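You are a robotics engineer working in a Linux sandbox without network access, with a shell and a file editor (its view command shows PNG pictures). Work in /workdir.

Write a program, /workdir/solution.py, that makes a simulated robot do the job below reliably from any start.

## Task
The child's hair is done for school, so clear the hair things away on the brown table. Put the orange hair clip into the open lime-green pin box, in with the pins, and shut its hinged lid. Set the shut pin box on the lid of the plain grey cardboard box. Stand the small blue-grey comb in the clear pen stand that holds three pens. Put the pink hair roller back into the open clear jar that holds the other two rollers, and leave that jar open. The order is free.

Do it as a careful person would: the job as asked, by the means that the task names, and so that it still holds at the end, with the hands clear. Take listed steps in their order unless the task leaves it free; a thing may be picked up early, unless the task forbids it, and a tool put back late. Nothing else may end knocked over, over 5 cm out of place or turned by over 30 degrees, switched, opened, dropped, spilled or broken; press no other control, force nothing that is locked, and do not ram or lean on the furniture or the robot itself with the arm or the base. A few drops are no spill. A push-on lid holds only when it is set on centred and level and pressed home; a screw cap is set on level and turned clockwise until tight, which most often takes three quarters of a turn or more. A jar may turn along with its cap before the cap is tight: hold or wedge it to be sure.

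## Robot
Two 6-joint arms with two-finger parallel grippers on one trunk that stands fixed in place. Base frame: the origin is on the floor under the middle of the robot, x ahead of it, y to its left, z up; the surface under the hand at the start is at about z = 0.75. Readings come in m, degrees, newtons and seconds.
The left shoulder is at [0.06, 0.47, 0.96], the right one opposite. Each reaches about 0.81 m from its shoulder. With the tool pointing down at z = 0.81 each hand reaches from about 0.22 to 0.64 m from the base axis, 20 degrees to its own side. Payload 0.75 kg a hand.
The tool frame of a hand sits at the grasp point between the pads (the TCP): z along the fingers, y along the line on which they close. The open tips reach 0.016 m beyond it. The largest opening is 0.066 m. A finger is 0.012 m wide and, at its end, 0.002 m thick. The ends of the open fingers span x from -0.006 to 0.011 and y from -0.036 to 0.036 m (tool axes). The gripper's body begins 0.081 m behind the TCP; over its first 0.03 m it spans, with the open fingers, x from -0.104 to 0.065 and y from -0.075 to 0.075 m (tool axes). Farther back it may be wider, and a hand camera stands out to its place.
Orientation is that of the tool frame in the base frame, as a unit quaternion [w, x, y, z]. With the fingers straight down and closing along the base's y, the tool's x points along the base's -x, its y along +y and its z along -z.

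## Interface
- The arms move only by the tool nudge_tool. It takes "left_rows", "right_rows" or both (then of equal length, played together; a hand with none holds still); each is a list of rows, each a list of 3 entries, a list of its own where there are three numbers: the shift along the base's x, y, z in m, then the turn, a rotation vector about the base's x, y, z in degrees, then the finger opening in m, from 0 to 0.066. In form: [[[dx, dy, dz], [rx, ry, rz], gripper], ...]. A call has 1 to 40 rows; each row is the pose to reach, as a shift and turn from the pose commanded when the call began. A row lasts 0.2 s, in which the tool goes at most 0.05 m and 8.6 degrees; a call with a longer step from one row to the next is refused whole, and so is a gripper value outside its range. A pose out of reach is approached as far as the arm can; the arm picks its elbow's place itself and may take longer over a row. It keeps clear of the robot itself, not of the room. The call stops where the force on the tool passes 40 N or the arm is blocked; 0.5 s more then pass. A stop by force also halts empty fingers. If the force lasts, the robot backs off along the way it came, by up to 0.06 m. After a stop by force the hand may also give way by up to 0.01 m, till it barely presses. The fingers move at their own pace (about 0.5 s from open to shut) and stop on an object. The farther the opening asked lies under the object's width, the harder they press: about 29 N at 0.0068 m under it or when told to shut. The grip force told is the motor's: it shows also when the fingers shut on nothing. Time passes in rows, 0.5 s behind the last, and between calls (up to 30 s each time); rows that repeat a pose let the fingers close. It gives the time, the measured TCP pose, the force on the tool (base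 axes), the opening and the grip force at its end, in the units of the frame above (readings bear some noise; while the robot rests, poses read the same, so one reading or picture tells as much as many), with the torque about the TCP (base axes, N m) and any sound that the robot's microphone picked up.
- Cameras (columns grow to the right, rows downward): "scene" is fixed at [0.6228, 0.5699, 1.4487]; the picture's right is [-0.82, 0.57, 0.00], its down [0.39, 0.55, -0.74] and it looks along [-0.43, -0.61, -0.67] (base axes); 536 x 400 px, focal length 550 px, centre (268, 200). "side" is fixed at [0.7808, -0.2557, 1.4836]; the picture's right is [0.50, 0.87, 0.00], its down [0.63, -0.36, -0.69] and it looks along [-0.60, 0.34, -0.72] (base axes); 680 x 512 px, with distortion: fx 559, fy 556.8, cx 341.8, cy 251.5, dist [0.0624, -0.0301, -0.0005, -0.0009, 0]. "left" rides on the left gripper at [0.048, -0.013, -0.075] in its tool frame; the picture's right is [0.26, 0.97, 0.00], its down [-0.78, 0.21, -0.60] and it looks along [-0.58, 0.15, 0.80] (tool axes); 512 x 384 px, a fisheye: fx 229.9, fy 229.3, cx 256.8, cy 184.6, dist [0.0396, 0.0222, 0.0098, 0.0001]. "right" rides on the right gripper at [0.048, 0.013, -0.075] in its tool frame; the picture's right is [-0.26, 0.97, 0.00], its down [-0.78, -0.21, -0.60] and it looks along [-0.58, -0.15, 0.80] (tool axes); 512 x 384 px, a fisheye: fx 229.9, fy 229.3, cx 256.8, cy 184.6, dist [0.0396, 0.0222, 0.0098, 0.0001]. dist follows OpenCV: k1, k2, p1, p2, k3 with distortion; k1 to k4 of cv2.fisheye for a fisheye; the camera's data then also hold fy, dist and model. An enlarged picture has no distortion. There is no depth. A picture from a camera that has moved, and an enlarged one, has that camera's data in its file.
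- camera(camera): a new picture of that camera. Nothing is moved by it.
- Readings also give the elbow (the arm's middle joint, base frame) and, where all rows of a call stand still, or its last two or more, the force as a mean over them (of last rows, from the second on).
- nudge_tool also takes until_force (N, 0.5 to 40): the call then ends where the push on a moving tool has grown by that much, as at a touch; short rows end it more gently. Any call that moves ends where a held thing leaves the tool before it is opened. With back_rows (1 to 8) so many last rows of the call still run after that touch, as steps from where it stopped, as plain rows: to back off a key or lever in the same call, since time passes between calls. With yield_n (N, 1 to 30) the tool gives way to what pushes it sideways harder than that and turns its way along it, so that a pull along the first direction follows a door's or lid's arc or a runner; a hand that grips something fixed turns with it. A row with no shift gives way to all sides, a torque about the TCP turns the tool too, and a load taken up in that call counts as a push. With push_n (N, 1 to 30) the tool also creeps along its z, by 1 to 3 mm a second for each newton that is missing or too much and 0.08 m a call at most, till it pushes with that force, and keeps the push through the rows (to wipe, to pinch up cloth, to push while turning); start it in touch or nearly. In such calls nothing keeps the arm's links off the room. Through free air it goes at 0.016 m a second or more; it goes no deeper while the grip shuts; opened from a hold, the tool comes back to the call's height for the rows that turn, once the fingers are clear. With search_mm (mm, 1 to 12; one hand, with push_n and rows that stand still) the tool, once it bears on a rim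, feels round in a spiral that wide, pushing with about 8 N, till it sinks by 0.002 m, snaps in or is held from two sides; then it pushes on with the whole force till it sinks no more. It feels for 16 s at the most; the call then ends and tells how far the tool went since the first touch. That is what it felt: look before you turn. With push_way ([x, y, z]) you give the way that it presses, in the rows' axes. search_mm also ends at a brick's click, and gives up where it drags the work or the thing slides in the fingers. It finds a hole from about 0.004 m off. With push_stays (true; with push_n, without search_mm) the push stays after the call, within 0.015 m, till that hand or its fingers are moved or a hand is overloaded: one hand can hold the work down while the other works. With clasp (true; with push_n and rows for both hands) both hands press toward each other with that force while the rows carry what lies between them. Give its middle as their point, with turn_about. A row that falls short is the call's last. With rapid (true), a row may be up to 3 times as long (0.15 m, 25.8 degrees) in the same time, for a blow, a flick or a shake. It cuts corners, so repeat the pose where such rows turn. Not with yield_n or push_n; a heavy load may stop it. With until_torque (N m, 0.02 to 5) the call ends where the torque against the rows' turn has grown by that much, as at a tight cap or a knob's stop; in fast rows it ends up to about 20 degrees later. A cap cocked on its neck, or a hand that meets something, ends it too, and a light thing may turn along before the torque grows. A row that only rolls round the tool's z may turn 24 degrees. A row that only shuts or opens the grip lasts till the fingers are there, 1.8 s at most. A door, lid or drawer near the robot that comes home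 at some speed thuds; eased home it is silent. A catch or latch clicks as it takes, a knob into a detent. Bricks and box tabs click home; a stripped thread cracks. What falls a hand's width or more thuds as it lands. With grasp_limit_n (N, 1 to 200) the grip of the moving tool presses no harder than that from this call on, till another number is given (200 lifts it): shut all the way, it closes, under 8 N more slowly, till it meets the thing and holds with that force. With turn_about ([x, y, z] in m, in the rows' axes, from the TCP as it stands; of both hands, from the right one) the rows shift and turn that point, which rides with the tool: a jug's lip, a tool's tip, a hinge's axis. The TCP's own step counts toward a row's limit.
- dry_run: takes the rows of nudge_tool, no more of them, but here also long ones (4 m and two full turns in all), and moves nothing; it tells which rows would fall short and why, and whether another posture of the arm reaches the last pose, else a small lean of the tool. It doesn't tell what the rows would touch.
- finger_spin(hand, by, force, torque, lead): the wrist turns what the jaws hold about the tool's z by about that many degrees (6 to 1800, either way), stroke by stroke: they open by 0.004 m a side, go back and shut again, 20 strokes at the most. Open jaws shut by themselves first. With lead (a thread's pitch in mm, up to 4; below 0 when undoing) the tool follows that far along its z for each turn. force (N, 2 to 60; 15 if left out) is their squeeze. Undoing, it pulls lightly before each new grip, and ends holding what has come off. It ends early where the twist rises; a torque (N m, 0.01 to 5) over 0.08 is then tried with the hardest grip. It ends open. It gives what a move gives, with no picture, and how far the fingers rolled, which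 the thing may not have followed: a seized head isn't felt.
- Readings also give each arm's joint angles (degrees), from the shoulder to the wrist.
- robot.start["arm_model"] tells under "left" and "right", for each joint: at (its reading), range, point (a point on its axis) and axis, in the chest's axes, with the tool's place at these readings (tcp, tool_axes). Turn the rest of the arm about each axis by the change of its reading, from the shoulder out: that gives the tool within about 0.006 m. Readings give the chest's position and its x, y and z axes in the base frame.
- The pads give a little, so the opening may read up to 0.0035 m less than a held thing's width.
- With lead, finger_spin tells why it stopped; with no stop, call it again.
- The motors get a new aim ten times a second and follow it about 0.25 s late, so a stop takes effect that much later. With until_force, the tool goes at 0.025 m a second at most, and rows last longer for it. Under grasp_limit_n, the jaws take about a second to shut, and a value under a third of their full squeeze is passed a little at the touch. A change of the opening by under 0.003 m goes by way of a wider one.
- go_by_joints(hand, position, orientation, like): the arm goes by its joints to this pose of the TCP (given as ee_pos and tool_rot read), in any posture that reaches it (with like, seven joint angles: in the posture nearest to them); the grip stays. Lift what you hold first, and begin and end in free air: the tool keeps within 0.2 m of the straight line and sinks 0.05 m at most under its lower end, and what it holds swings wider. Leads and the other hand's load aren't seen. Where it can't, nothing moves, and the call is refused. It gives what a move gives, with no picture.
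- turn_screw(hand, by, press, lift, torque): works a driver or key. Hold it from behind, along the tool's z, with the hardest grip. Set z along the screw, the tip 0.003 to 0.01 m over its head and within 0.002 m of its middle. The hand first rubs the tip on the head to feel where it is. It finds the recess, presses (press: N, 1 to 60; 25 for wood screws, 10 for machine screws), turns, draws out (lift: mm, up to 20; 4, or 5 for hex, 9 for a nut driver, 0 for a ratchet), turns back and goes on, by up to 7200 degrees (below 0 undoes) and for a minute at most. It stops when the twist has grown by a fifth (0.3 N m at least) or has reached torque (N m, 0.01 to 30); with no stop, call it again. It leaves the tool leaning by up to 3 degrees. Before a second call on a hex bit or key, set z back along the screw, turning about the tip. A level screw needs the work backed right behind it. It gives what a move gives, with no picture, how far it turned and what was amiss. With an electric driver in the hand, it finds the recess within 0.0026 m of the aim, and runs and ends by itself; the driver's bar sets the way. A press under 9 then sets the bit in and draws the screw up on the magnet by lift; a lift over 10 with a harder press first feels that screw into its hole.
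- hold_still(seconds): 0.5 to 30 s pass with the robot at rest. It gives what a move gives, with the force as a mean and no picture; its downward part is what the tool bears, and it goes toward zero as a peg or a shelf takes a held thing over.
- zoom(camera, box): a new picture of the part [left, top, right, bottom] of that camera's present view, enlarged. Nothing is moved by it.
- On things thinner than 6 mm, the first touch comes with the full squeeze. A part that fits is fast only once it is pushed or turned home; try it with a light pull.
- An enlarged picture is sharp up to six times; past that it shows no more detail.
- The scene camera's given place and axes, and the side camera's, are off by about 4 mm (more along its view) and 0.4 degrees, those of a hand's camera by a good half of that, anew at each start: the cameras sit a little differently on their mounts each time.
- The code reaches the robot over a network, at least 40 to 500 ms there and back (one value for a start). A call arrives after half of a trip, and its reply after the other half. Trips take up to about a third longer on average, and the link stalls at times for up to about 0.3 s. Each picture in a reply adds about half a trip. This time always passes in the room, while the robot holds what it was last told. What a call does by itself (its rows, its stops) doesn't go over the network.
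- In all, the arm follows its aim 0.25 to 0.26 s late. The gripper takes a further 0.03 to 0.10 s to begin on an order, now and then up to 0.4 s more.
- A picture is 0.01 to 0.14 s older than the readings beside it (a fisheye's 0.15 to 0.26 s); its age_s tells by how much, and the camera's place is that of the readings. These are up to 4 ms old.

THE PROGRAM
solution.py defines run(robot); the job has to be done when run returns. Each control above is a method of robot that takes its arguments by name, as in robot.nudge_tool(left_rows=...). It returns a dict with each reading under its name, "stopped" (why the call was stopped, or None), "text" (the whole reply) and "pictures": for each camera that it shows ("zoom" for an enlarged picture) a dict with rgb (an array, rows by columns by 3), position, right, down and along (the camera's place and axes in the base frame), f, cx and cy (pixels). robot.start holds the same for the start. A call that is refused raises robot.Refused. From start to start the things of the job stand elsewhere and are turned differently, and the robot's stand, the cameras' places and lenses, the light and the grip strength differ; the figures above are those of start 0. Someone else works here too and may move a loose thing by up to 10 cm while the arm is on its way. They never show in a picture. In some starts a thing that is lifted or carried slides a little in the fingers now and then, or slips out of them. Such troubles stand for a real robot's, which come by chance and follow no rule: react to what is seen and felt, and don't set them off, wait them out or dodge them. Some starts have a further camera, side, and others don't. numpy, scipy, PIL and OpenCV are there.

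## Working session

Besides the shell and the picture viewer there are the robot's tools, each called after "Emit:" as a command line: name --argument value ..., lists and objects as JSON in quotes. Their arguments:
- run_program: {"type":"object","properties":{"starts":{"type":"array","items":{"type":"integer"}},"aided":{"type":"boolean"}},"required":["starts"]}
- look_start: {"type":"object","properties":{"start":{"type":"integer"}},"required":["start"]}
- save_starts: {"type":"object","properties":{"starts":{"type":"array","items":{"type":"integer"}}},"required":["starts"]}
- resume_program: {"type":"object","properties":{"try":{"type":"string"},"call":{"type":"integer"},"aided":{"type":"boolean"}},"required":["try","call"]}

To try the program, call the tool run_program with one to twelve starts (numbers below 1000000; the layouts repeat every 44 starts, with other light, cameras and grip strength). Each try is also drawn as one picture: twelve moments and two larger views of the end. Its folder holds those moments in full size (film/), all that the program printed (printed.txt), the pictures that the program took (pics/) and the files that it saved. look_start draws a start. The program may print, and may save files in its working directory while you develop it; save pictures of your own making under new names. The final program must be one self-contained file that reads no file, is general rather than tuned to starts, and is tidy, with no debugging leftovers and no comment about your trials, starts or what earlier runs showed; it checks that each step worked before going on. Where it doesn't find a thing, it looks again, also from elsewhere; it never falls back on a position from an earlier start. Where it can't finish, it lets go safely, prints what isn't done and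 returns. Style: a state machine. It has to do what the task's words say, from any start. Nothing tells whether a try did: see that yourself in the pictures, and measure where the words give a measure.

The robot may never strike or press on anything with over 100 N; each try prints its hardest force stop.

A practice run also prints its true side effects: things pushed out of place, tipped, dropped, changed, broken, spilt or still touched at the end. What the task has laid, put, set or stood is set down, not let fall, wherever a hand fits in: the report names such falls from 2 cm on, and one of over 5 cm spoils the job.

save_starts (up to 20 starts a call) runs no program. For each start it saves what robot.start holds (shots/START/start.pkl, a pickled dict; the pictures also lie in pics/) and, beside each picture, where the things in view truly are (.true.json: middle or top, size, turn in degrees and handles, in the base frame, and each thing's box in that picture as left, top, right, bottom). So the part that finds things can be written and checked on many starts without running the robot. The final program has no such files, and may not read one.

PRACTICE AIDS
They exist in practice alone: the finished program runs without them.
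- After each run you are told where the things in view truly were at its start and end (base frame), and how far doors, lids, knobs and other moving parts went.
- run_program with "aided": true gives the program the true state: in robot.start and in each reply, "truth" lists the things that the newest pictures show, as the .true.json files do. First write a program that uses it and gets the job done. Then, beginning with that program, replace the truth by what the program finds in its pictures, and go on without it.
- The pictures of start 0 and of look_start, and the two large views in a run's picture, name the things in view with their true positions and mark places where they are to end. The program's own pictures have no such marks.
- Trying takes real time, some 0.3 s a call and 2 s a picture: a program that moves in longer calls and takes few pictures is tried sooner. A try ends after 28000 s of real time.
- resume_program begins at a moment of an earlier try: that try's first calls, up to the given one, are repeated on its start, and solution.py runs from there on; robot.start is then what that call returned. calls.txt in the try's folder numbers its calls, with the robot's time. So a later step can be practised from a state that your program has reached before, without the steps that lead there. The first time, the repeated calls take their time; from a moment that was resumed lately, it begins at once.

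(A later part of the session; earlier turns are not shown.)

```bash
cd /workdir; ls; wc -l src/*; ls runs | tail -20
```

```text
dev
pics
runs
shots
solution.py
src
src_035
src_041
src_043
src_046pre
start0
v
   122 src/10_base.py
   269 src/20_view.py
   325 src/30_arm.py
   152 src/40_things.py
   174 src/50_sight.py
   323 src/60_plan.py
   209 src/70_scene.py
   527 src/80_job.py
  2101 total
045_start125
046_start104
046_start105
046_start106
046_start107
046_start108
046_start109
046_start119
046_start90
047_start108
048_start108
049_start108
050_start126
050_start127
050_start128
050_start129
050_start130
050_start131
050_start66
050_start67
```

```bash
cd /workdir; cat src/10_base.py src/20_view.py src/30_arm.py
```

```text
import copy
import itertools
from collections import Counter, namedtuple

import cv2
import numpy as np
from scipy.linalg import block_diag
from scipy.ndimage import binary_fill_holes, gaussian_filter1d, minimum_filter1d
from scipy.spatial import cKDTree
from scipy.spatial.transform import Rotation

TABLE = 0.75
UP = np.array([0.0, 0.0, 1.0])
DOWNWARD = np.diag([-1.0, 1.0, -1.0])
RAD = np.pi / 180


class Trouble(Exception):
    """A step did not work out; the state machine decides what to try next."""


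# ---------------------------------------------------------------- geometry

def turn(axis, angle):
    """Rotation matrices about coordinate axis 0, 1 or 2, for any array of angles."""
    angle = np.asarray(angle, float)
    i, j = (axis + 1) % 3, (axis + 2) % 3
    R = np.zeros(angle.shape + (3, 3))
    R[..., axis, axis] = 1
    R[..., i, i] = R[..., j, j] = np.cos(angle)
    R[..., j, i] = np.sin(angle)
    R[..., i, j] = -R[..., j, i]
    return R


def from_rotvec(v):
    return Rotation.from_rotvec(v).as_matrix()


def to_rotvec(R):
    return Rotation.from_matrix(R).as_rotvec()


def wrap(angle):
    return (angle + np.pi) % (2 * np.pi) - np.pi


def norm(v):
    return np.linalg.norm(v, axis=-1)


def unit(v):
    return v / (norm(v)[..., None] + 1e-12)


def blur(image, sigma):
    return cv2.GaussianBlur(image, (0, 0), sigma)


def grid(*axes):
    """Every combination of the given values, one a row."""
    return np.stack(np.meshgrid(*axes, indexing="ij"), -1).reshape(-1, len(axes)).astype(float)


class Pose:
    """A rigid transform, or an array of them."""

    def __init__(self, p=(0, 0, 0), R=np.eye(3)):
        p, R = np.asarray(p, float), np.asarray(R, float)
        shape = np.broadcast_shapes(p.shape[:-1], R.shape[:-2])
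        self.p, self.R = np.broadcast_to(p, shape + (3,)), np.broadcast_to(R, shape + (3, 3))

    def __matmul__(self, other):
        return Pose(self.p + (self.R @ other.p[..., None])[..., 0], self.R @ other.R)

    def __getitem__(self, index):
        return Pose(self.p[index], self.R[index])

    def __len__(self):
        return len(self.p)

    def inv(self):
        R = self.R.swapaxes(-1, -2)
        return Pose(-(R @ self.p[..., None])[..., 0], R)

    def apply(self, points):
        return points @ self.R.swapaxes(-1, -2) + self.p[..., None, :]

    def shifted(self, by):
        return Pose(self.p + by, self.R)

    def nudged(self, step):
        """Shifted by step[:3] and turned about its own origin by the rotation vector step[3:]."""
        return Pose(self.p + step[..., :3], from_rotvec(step[..., 3:]) @ self.R)

    def step_to(self, other):
        return np.concatenate([other.p - self.p, to_rotvec(other.R @ self.R.swapaxes(-1, -2))], -1)

    @property
    def yaw(self):
        return np.arctan2(self.R[..., 1, 0], self.R[..., 0, 0])


def standing(x, y, yaw=0.0, z=TABLE):
    return Pose(np.stack(np.broadcast_arrays(x, y, z), -1), turn(2, yaw))


def upright(pose):
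    return abs(pose.R[2, 2]) > 0.7


def pose_spread(metres, degrees):
    """The covariance of a pose that is so uncertain in every direction."""
    return np.diag(np.repeat([metres, degrees * RAD], 3) ** 2)


def kalman(x, P, H, innovation, noise):
    gain = P @ H.T @ np.linalg.inv(H @ P @ H.T + noise)
    P = P - gain @ H @ P
    return x + gain @ innovation, (P + P.T) / 2


# ---------------------------------------------------------------- pictures

class View:
    """A picture with its lens and its camera's pose."""

    def __init__(self, picture):
        self.rgb = picture["rgb"]
        u, _, vt = np.linalg.svd(np.array([picture[k] for k in ("right", "down", "along")], float).T)
        self.pose = Pose(picture["position"], u @ vt)
        self.f = np.array([picture["f"], picture.get("fy", picture["f"])], float)
        self.c = np.array([picture["cx"], picture["cy"]], float) - 0.5
        self.lens = picture.get("model")
        self.k = np.array(picture.get("dist", ()), float)
        self.hidden = np.zeros(self.rgb.shape[:2], np.uint8)
        self.wood = None
        self.cues = {}

    def at(self, pose):
        view = copy.copy(self)
        view.pose = pose
        return view

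    def pixels(self, X):
        """Pixels of points given in the camera's frame."""
        if self.lens == "fisheye":
            r = np.hypot(X[..., 0], X[..., 1]) + 1e-12
            t = np.minimum(np.arctan2(r, X[..., 2]), 1.6)
            u = X[..., :2] * (t * np.polyval(np.r_[self.k[::-1], 1], t * t) / r)[..., None]
        else:
            u = X[..., :2] / np.maximum(X[..., 2:], 1e-4)
            if self.lens:
                k1, k2, p1, p2, k3 = self.k
                x, y = np.clip(u[..., 0], -1.2, 1.2), np.clip(u[..., 1], -1.2, 1.2)
                r2 = x * x + y * y
                g = 1 + r2 * (k1 + r2 * (k2 + r2 * k3))
                u = np.stack([x * g + 2 * p1 * x * y + p2 * (r2 + 2 * x * x),
                              y * g + p1 * (r2 + 2 * y * y) + 2 * p2 * x * y], -1)
        return u * self.f + self.c

    def project(self, points):
        return self.pixels((points - self.pose.p) @ self.pose.R)

    def sample(self, image, points):
        """The image's values where a 2-d array of world points is seen, zero outside it."""
        px = np.clip(self.project(points), -1e4, 1e4).astype(np.float32)
        return cv2.remap(image, px[..., 0], px[..., 1], cv2.INTER_LINEAR)

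    def hide(self, points):
        """Marks the outline of these points as covered."""
        px = self.project(points[(points - self.pose.p) @ self.pose.R[:, 2] > 0.002])
        if len(px) > 2:
            cv2.fillConvexPoly(self.hidden, cv2.convexHull(np.int32(np.clip(px, -3000, 3000))), 1)
        self.cues.pop(View.shown, None)

    def find_wood(self):
        """The table's typical colour in this picture, against which all colours are judged."""
        spots = grid(np.arange(0.25, 0.7, 0.006), np.arange(-0.3, 0.4, 0.006), [TABLE]).reshape(75, -1, 3)
        colours = self.sample(blur(self.rgb, 1) * (1 - self.hidden[..., None]), spots).reshape(-1, 3)
        colours = np.float32(colours[colours.min(1) > 25])
        self.wood = np.float32([125, 97, 82])
        if len(colours) > 50:
            by_redness = colours[np.argsort(colours[:, 0] / colours[:, 1])]
            self.wood = np.median(by_redness[int(0.55 * len(colours)):int(0.85 * len(colours))], 0)

    def relative(self, smooth=0.6):
        """Red, green and blue, each relative to the table's."""
        if self.wood is None:
            self.find_wood()
        return (blur(self.rgb.astype(np.float32), smooth) + 1) / self.wood

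    def tones(self, smooth=0.6):
        """Log brightness, red over green and green over blue."""
        L = np.log(self.relative(smooth))
        return L.mean(-1), L[..., 0] - L[..., 1], L[..., 1] - L[..., 2]

    def shown(self):
        return 1 - cv2.dilate(self.hidden, np.ones((3, 3), np.uint8))

    def cue(self, function):
        """A function of the whole picture, worked out once."""
        if function not in self.cues:
            self.cues[function] = np.float32(function(self))
        return self.cues[function]

    def bare(self):
        """Pixels that look like the bare table."""
        light, rg, gb = self.tones()
        return (light > -0.55) & (light < 0.45) & (rg > -0.16) & (rg < 0.22) & (np.abs(gb) < 0.15) & (self.hidden == 0)


class TableMap:
    """A top view of the table's wood grain; matching a picture to it tells where its camera truly is."""

    ORIGIN = np.array([0.1, -0.55])
    SHAPE = (850, 1200)
    CELL = 0.001

    def __init__(self):
        self.total = np.zeros(self.SHAPE, np.float32)
        self.weight = np.zeros(self.SHAPE, np.float32)
        self.grain = np.zeros(self.SHAPE, np.float32)
        self.top = np.zeros(self.SHAPE, np.uint8)
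        self.random = np.random.default_rng(0)

    def _window(self, view):
        height = view.pose.p[2] - TABLE
        middle = view.pose.p[:2] + view.pose.R[:2, 2] * height
        reach = min(0.1 + 1.2 * height, 0.3 + 0.15 * height)
        low, high = (np.clip((middle + s * reach - self.ORIGIN) / self.CELL, lo, np.array(self.SHAPE) - 60 + lo)
                     .astype(int) // 2 * 2 for s, lo in ((-1, 0), (1, 60)))
        return slice(low[0], high[0]), slice(low[1], high[1])

    @staticmethod
    def _texture(view):
        bare = cv2.erode(view.bare().astype(np.uint8), np.ones((3, 3), np.uint8), borderValue=0)
        grey = np.log(view.rgb.astype(np.float32) @ np.float32([0.4, 0.45, 0.15]) + 5)
        return np.dstack([grey, bare.astype(np.float32)])

    def _cells(self, window):
        xs, ys = (self.ORIGIN[i] + self.CELL * np.arange(window[i].start, window[i].stop) for i in (0, 1))
        return grid(xs, ys, [TABLE]).reshape(len(xs), len(ys), 3)

    def _flatten(self, view, texture, window):
        """The picture's grain on the map's cells: band-passed, of even contrast, with its weight."""
        points = self._cells(window)
        grey, bare = view.sample(texture, points).transpose(2, 0, 1)
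        footprint = ((points - view.pose.p) ** 2).sum(-1) / (view.pose.p[2] - TABLE) / view.f[0]
        mask = ((bare > 0.99) & (footprint < 0.004)).astype(np.float32)
        wide = blur(mask, 5)
        grain = blur(grey * mask, 1) / (blur(mask, 1) + 1e-4) - blur(grey * mask, 5) / (wide + 1e-4)
        mask *= wide > 0.5
        contrast = np.sqrt(blur(grain * grain * mask, 7.5) / (blur(mask, 7.5) + 1e-4) + 0.008 ** 2)
        weight = (mask / (1 + (footprint / 0.0018) ** 2)).astype(np.float32)
        return (np.clip(grain / contrast, -3, 3) * mask).astype(np.float32), weight, points

    def add(self, view):
        grain, weight, points = self._flatten(view, self._texture(view), tuple(slice(0, n) for n in self.SHAPE))
        brown = view.sample(np.float32(view.bare() & (view.tones(1.5)[1] > -0.07)), points) > 0.9
        brown = cv2.morphologyEx(np.uint8(brown & (weight > 0)), cv2.MORPH_OPEN, np.ones((13, 13), np.uint8))
        _, labels, stats, _ = cv2.connectedComponentsWithStats(brown)
        if len(stats) < 2:
            return
        large = np.isin(labels, 1 + np.flatnonzero(stats[1:, 4] > 0.25 * stats[1:, 4].max()))
        top = cv2.fillConvexPoly(np.zeros(self.SHAPE, np.uint8), cv2.convexHull(cv2.findNonZero(np.uint8(large))), 1)
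        cv2.fillConvexPoly(self.top, cv2.convexHull(cv2.findNonZero(self.top | top)), 1)
        weight *= cv2.erode(top, np.ones((7, 7), np.uint8))
        self.total += grain * weight
        self.weight += weight
        self.grain = self.total / (self.weight + 0.1)

    def covers(self, spots, margin):
        """Which spots lie on the table's top, that far from its edge."""
        inside = cv2.distanceTransform(self.top, cv2.DIST_L2, 3) * self.CELL
        i, j = np.clip((spots - self.ORIGIN) / self.CELL, 0, np.array(self.SHAPE) - 1).astype(int).T
        return inside[i, j] > margin

    def _search(self, view, texture, spread):
        """The likeliest camera pose, from the match scores of many small patches."""
        window = self._window(view)
        grain, weight, points = (a[::2, ::2] for a in self._flatten(view, texture, window))
        half, far = 10, 28
        padded = np.pad(self.grain[::2, ::2], far + half)
        scores, centres = [], []
        for i in range(half, grain.shape[0] - half, half + 2):
            for j in range(half, grain.shape[1] - half, half + 2):
                patch = np.s_[i - half:i + half + 1, j - half:j + half + 1]
                if (weight[patch] > 0).mean() < 0.5:
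                    continue
                a, b, size = window[0].start // 2 + i, window[1].start // 2 + j, 2 * (far + half) + 1
                score = cv2.matchTemplate(padded[a:a + size, b:b + size], grain[patch] * weight[patch], cv2.TM_CCORR)
                score[[0, -1]] = score[:, [0, -1]] = 0
                scores.append(cv2.resize(score, None, fx=2, fy=2, interpolation=cv2.INTER_CUBIC))
                centres.append(points[i, j])
        if len(scores) < 8:
            return view.pose
        scores, centres = np.array(scores), np.float32(centres)
        rays = np.float32(centres - view.pose.p).T

        def rate(steps):
            d = np.float32(from_rotvec(steps[:, 3:])) @ rays
            eye = np.float32(view.pose.p + steps[:, :3])
            run = (TABLE - eye[:, 2:]) / np.minimum(d[:, 2], -1e-3)
            u, v = (np.clip((eye[:, k:k + 1] + d[:, k] * run - centres[:, k]) / self.CELL + 2 * far + 1,
                            0, 4 * far + 1).astype(np.int32) for k in (0, 1))
            return scores[np.arange(len(scores)), u, v].sum(1)

        tries = 6 if np.trace(spread[3:, 3:]) > (1.5 * RAD) ** 2 else 1
        steps = self.random.multivariate_normal(np.zeros(6), spread, (tries, 5000))
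        rating, steps = np.concatenate([rate(s) for s in steps]), steps.reshape(-1, 6)
        height = view.pose.p[2] - TABLE
        for keep, kids, scale in ((50 * tries, 20, 1), (25 * tries, 30, 0.7), (10 * tries, 50, 0.4), (10, 100, 0.2)):
            steps = steps[np.argsort(-rating)[:keep]]
            noise = self.random.normal(size=(keep, kids, 6)) * [0.002, 0.002, 0.003, 0.012, 0.012, 0.012] * scale
            noise[..., :2] += noise[..., [4, 3]] * [0.9 * height, -0.9 * height]
            noise[:, 0] = 0
            steps = steps[:, None] + noise
            rating = rate(steps.reshape(-1, 6)).reshape(keep, kids)
            steps, rating = steps[np.arange(keep), rating.argmax(1)], rating.max(1)
        return view.pose.nudged(steps[rating.argmax()])

    def _equations(self, grain, known, weight, points, eyes):
        """The normal equations for the moves of the cameras at these places that make two top views agree."""
        agree = blur(grain * known, 8) / np.sqrt(blur(grain * grain, 8) * blur(known * known, 8) + 1e-3)
        w = weight * cv2.erode(np.uint8(weight > 0), np.ones((3, 3), np.uint8)) * np.clip(agree, 0, 1) ** 2
        use = w > 0.01
        use[1::2] = False

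        def slopes(image):
            (gx, gy), columns = (g[use] / self.CELL for g in np.gradient(image)), []
            for sign, d in zip((1, -1), points[use] - np.array(eyes)[:, None]):
                g = sign * np.stack([gx, gy, -(gx * d[:, 0] + gy * d[:, 1]) / d[:, 2]], -1)
                columns += [g, np.cross(d, g)]
            return np.hstack(columns)

        A, B, w = slopes(known), slopes(grain), w[use][:, None] / 4 * (use.sum() >= 1000)
        H = (A * w).T @ B
        return (H + H.T) / 2, ((A + B) / 2 * w).T @ (grain - known)[use]

    def _align(self, view, texture):
        """Dense alignment; gives the pose, its covariance and how well the grain agrees."""
        window = self._window(view)
        known, trust = self.grain[window], self.weight[window] / (self.weight[window] + 0.3)
        for _ in range(6):
            grain, weight, points = self._flatten(view, texture, window)
            H, pull = self._equations(grain, known, weight * trust, points, [view.pose.p])
< truncated lines 348-434 >
...does, and how far its readings are off."""

    def __init__(self, robot, name):
        self.robot, self.name = robot, name
        model = robot.start["arm_model"][name]
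        point = np.array(model["point"])
        self.shoulder = point[1] + robot.start["chest position"]
        upper = point[3] - point[1]
        self.lengths = norm(upper), norm(point[5] - point[3]), norm(np.array(model["tcp"]) - point[5])
        self.crook = np.arctan2(norm(upper[:2]), upper[2]) - model["at"][1] * RAD
        low, high = np.array(model["range"])[[0, 1, 3, 4, 5, 6]].T
        self.low = np.maximum(low + 4, [-180, -180, 29, -180, 12, -180]) * RAD
        self.high = (high - [4, 2.5, 25, 4, 4, 4]) * RAD
        self.clicked = False
        self.read(robot.start)
        self.asked = min(self.opening, FULLY_OPEN)
        self.mount = (self.reading @ TIPS).inv() @ View(robot.start["pictures"][name]).pose

        # Friction: a joint's aim leads it the way it last moved, and must cross a dead band to turn it round.
        self.band = np.array([0.13, 1.3, 0.38, 0.13, 0.2, 0.15]) * RAD
        self._assume_rest(np.array([0, 0.6, 0, 0, 0, 0]))

        # Joint offsets (6), the map's frame against the base (6), the camera's mount (6), sag (2).
        self.errors = np.zeros(20)
        self.error_cov = np.diag(np.r_[[3 * RAD] * 6, [0.006] * 3, [0.4 * RAD] * 3,
                                       [0.0025] * 3, [0.25 * RAD] * 3, [1.5 * RAD] * 2] ** 2)
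        tcp = self._slopes(lambda e: self.true_pose(self.q, e))[:3] * (np.arange(20) < 6)
        self.errors, self.error_cov = kalman(self.errors, self.error_cov, tcp, np.zeros(3), 0.006 ** 2 * np.eye(3))
        self.first_guess = self.errors, self.error_cov

    def read(self, reply):
        w, x, y, z = reply[self.name + "_tool_rot"]
        self.reading = Pose(reply[self.name + "_ee_pos"], Rotation.from_quat([x, y, z, w]).as_matrix())
        self.q = self.inverse(self.reading)
        self.opening, self.squeeze = reply[self.name + "_opening"], reply[self.name + "_grip_force"]
        self.push = reply[self.name + "_wrist_force"][2]
        self.clicked = self.clicked or "click" in str(reply.get("heard"))

    # Kinematics of the TCP, in the robot's own frame.

    def _links(self, q):
        swing = turn(2, q[..., 0])
        upper, fore = swing @ turn(1, q[..., 1] + self.crook), swing @ turn(1, q[..., 1] + q[..., 2])
        return upper, fore, fore @ turn(2, q[..., 3]) @ turn(1, q[..., 4]) @ turn(2, q[..., 5])

    def forward(self, q):
        links = self._links(q)
        return Pose(self.shoulder + sum(n * M[..., 2] for n, M in zip(self.lengths, links)), links[2])

    def skeleton(self, q):
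        """Shoulder, elbow, wrist and TCP."""
        steps = [n * M[..., 2] for n, M in zip(self.lengths, self._links(q))]
        return self.shoulder + np.cumsum(np.stack([0 * steps[0]] + steps, -2), -2)

    def inverse(self, pose):
        a, b, c = self.lengths
        wrist = pose.p - c * pose.R[..., 2] - self.shoulder
        bend = np.arccos(np.clip((norm(wrist) ** 2 - a * a - b * b) / (2 * a * b), -1, 1))
        lean = np.arctan2(norm(wrist[..., :2]), wrist[..., 2]) - np.arctan2(b * np.sin(bend), a + b * np.cos(bend))
        swing = np.arctan2(wrist[..., 1], wrist[..., 0])
        W = (turn(2, swing) @ turn(1, lean + bend)).swapaxes(-1, -2) @ pose.R
        return np.stack([swing, lean - self.crook, bend + self.crook, np.arctan2(W[..., 1, 2], W[..., 0, 2]),
                         np.arccos(np.clip(W[..., 2, 2], -1, 1)), np.arctan2(W[..., 2, 1], -W[..., 2, 0])], -1)

    def slack(self, q):
        """How far the joints are from their limits, a straight elbow and a straight wrist; below 0 is out."""
        return np.minimum(q - self.low, self.high - q).min(-1)

    # The hand's true pose, in the map's frame.

    def _load(self, q):
        """Gravity's pull on each joint, about 1 in a middling posture."""
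        upper, fore = np.sin(q[..., 1] + self.crook), np.sin(q[..., 1] + q[..., 2])
        return np.stack(np.broadcast_arrays(0, upper + 0.6 * fore, fore, 0, 0, 0), -1)

    def _offsets(self, q, errors):
        return errors[:6] + (self._load(q) - 1) * np.r_[0, errors[18:], 0, 0, 0]

    @staticmethod
    def _map_frame(errors):
        middle = Pose([0.45, 0, TABLE])
        return middle.nudged(errors[6:12]) @ middle.inv()

    def true_pose(self, q, errors=None):
        errors = self.errors if errors is None else errors
        return self._map_frame(errors) @ self.forward(q + self._offsets(q, errors)) @ TIPS

    def joints_for(self, pose):
        q = self.inverse(self._map_frame(self.errors).inv() @ pose @ TIPS.inv())
        return q - self._offsets(q, self.errors)

    def raised(self, q, rise, slant=0):
        """Joint positions on the hand's way up, at first on a slant, as nearly as the joints allow."""
        heights = np.linspace(0, rise, 2 + int(rise / 0.014))[:, None]
        path = self.joints_for(self.true_pose(q).shifted(heights * UP + np.minimum(heights, 0.05) * slant))
        path = bent(np.where(np.abs(path - q).max(0) < 1.2, path, q), min(q[2] - 0.5 * RAD, STRETCHED))
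        return np.clip(path, np.minimum(self.low, q), np.maximum(self.high, q))

    @property
    def pose(self):
        return self.true_pose(self.q)

    def lens_pose(self, errors=None):
        """The camera's pose in the hand's frame."""
        return self.mount.nudged((self.errors if errors is None else errors)[12:18])

    def camera(self, q, errors=None):
        return self.true_pose(q, errors) @ self.lens_pose(errors)

    def _slopes(self, pose_of):
        here = pose_of(self.errors)
        return np.array([here.step_to(pose_of(self.errors + e)) for e in 1e-5 * np.eye(20)]).T / 1e-5

    def hide_in(self, view):
        """Marks what this arm covers in a fixed camera's picture."""
        joints, cube = self.skeleton(self.q), grid(*[[-1, 1]] * 3)
        for a, b in zip(joints[:2], joints[1:]):
            view.hide(np.vstack([a + 0.05 * cube, b + 0.05 * cube]))
        view.hide(self.pose.apply(np.vstack([cube * [0.085, 0.075, 0.05] + [-0.03, 0, -0.15],
                                             cube * [0.015, 0.045, 0.005], cube * 0.04 + [0, 0, -0.22]])))

    def hide_fingers(self, view):
        """Marks what the fingers and their rail cover in this hand's own picture."""
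        own = view.at(self.lens_pose())
        back, half, inner, outer = np.array([np.interp(np.arange(0, 0.1, 0.005), FINGER[:, 0], c) for c in FINGER.T])
        for side in (-1, 1):
            own.hide(np.vstack([np.stack([s * (x + 0.0004), side * (self.opening / 2 + y), 0.0004 - back], -1)
                                for s in (-1, 1) for x, y in ((half, inner), (0.003 + 0.55 * half, outer))]))
        rows, columns = np.indices(view.hidden.shape)
        view.hidden[(rows > 0.8 * len(rows)) | (np.hypot(columns - view.c[0], rows - view.c[1]) > 1.1 * view.f[0])] = 1

    def find_fingertips(self, views):
        """Learns how the camera sits on its mount from the outline of the fully open fingers."""
        red, _, blue = np.mean([v.rgb for v in views], 0, dtype=np.float32).transpose(2, 0, 1)
        backdrop = blur(np.minimum(red + 1.5 * np.abs(red - blue), 190), 0.7)
        own, shift = views[0].at(self.lens_pose()), np.zeros(3)
        for span, count in ((0.007, 19), (0.001, 7), (0.0003, 7)):
            shifts = shift + grid(*[np.linspace(-span, span, count)] * 3)
            contrast = 0
            for side, (start, points) in itertools.product((1, -1), ((0, 16), (2, 6), (3, 16))):
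                ends = (TIP_OUTLINE[start:start + 2] + [0, FULLY_OPEN / 2, 0]) * [1, side, 1]
                px = np.float32(own.project(np.linspace(*ends, points + 2)[1:-1] - shifts[:, None]))
                out = np.float32(side * unit(px[:, -1:] - px[:, :1])[..., ::-1] * [-1, 1])
                outside, inside = (cv2.remap(backdrop, px + s * out, None, cv2.INTER_LINEAR) for s in (1, -1))
                contrast = contrast + (outside - inside).sum(1)
            shift = shifts[contrast.argmax()]
        H = self._slopes(lambda e: self.lens_pose(e).inv())[:3]
        self.errors, self.error_cov = kalman(self.errors, self.error_cov, H, -shift @ own.pose.R,
                                             0.0004 ** 2 * np.eye(3))

    def _camera_slopes(self, q):
        return self._slopes(lambda e: self.camera(q, e))

    def unlearn(self, views):
        """Forgets all but the mount; gives where these pictures' cameras are then expected, with slopes and noise."""
        learnt, poses, slopes = self.errors, [self.camera(v.q) for v in views], [self._camera_slopes(v.q) for v in views]
        self.errors, self.error_cov = self.first_guess
        self.find_fingertips(views)
        return ([pose.nudged(H @ (self.errors - learnt)) for pose, H in zip(poses, slopes)], np.vstack(slopes),
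                block_diag(*[2 * H @ DRIFT @ H.T + pose_spread(0.0005, 0.06) for H in slopes]))

    def locate(self, view, table):
        """Finds the true pose of this hand's picture on the map and learns the arm's errors from it."""
        self.reading = view.pose @ (TIPS @ self.mount).inv()
        view.q = self.q = self.inverse(self.reading)
        self.hide_fingers(view)
        H, before = self._camera_slopes(self.q), self.errors
        found = table.locate(view.at(self.camera(self.q)), H @ self.error_cov @ H.T)
        if found:
            for _ in range(2):
                H = self._camera_slopes(self.q)
                miss = self.camera(self.q).step_to(found[0]) + H @ (self.errors - before)
                self.errors, cov = kalman(before, self.error_cov, H, miss, found[1] + pose_spread(0.0002, 0.06))
            self.error_cov = cov
        view.pose = self.camera(self.q)
        return found is not None

    # Moving.

    def _without_droop(self, q):
        return q - self._load(q) * np.array([0, 1.2, 0.4, 0, 0, 0]) * RAD

    def _assume_rest(self, way):
        self.way, self.lead = way, way * self.band
        self.aim = self.forward(self._without_droop(self.q) + self.lead)

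    def _send(self, aims, **options):
        """Plays the joints' aims as rows, in as many calls as that takes; gives why it stopped, if it did."""
        poses = self.forward(np.array(aims))
        index = 0
        while index < len(poses):
            rows, last = [], np.zeros(6)
            while index < len(poses) and len(rows) < 36 and norm(last[3:]) < 110 * RAD:
                step = self.aim.step_to(poses[index])
                parts = int(max(norm(step[:3] - last[:3]) / 0.048, norm(step[3:] - last[3:]) / (8.2 * RAD))) + 1
                rows += list(np.linspace(last, step, parts + 1)[1:])
                last, index = step, index + 1
            rows = [[r[:3].tolist(), (r[3:] / RAD).tolist(), self.asked] for r in rows]
            reply = self.robot.nudge_tool(**{self.name + "_rows": rows}, **options)
            self.read(reply)
            self.aim = poses[index - 1]
            if reply["stopped"]:
                return reply["stopped"]
        return None

    def follow(self, path, touching=False, retries=4):
        """Runs through joint positions, with the aims leading by as much as friction holds the joints back."""
        start = self.q
        way, last, aims = self.way, start, []
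        for q in path:
            moves = np.abs(q - last) > 0.05 * RAD
            way, last = np.where(moves, np.sign(q - last), way), np.where(moves, q, last)
            aims.append(self._without_droop(q) + self.lead + (way - self.way) * self.band)
        stopped = self._send(aims)
        travel = np.minimum(np.abs(self.q - start) / (15 * RAD), 3)
        self.error_cov = self.error_cov + DRIFT * np.r_[travel, [travel.max()] * 14]
        if stopped:
            self._assume_rest(np.zeros(6))
            if "force" in stopped and self.q[2] < STRETCHED + 4 * RAD and retries and not touching:
                return self.follow(path[norm(path - self.q).argmin():], retries=retries - 1)
            raise Trouble(f"the {self.name} arm stopped: {stopped}")
        self.way, self.lead = way, aims[-1] - self._without_droop(path[-1] if touching else self.q)

    def line_to(self, goal, speed=0.012):
        """The joint positions along a straight line; speed is in metres a row."""
        step = self.pose.step_to(goal)
        count = int(max(norm(step[:3]) / speed, norm(step[3:]) / (5 * RAD))) + 1
        return self.joints_for(self.pose.nudged(np.linspace(0, 1, count + 1)[1:, None] * step))

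    def move(self, goal, speed=0.012, within=None, touching=False):
        """Goes straight to the goal; with within, corrects until it is that near, height counting half."""
        path = self.line_to(goal, speed)
        if self.slack(path).min() < min(-2 * RAD, self.slack(self.q) - RAD):
            raise Trouble(f"the {self.name} arm can't reach along that line")
        self.follow(path, touching)
        for _ in range(4 if within else 0):
            if norm((goal.p - self.pose.p) * [1, 1, 0.5]) < within:
                break
            self.follow(self.line_to(goal, 0.002))

    def grip(self, opening, force=SQUEEZE):
        """Sets the fingers and waits for them; gives the opening that they reach."""
        self.asked = float(np.clip(opening, 0, FULLY_OPEN))
        rows = [[[0, 0, 0], [0, 0, 0], self.asked]] * 3
        for _ in range(2):
            reply = self.robot.nudge_tool(**{self.name + "_rows": rows}, grasp_limit_n=force)
            self.read(reply)
            if not reply["stopped"]:
                break
            self._assume_rest(np.zeros(6))
        return self.opening

    def open(self):
        if self.asked < FULLY_OPEN:
            self.grip(FULLY_OPEN)

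    def take(self):
        """Closes gently and then firmly, waiting longer if the squeeze is slow to come; gives the opening."""
        self.grip(0, FIRST_TOUCH)
        self.grip(0)
        return self.opening if self.squeeze > 0.7 * SQUEEZE else self.grip(0)

    def release(self, opening, way_out):
        """Opens the fingers; where they jam in a holder, and so would lift it, they come out a little first."""
        self.grip(opening)
        for _ in range(3):
            if self.opening < self.asked - 0.0006:
                self.grip(self.opening - 0.0025)
                self.move(self.pose.shifted(0.004 * way_out), 0.002)
                self.grip(opening)

    def ease(self):
        """Stops pressing, without leaving what the hand bears on."""
        self.move(self.pose, touching=True)

    def touch_down(self, start, farthest):
        """Sinks from the start in short moves until the hand or its load bears on something; tells whether it does."""
        bearing = max(self.push + 2.5, BEARING)
        for depth in np.arange(0.0025, farthest, 0.0025):
            self.move(start.shifted(-depth * UP), touching=True)
            if self.push > bearing:
                return True
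        return False
```

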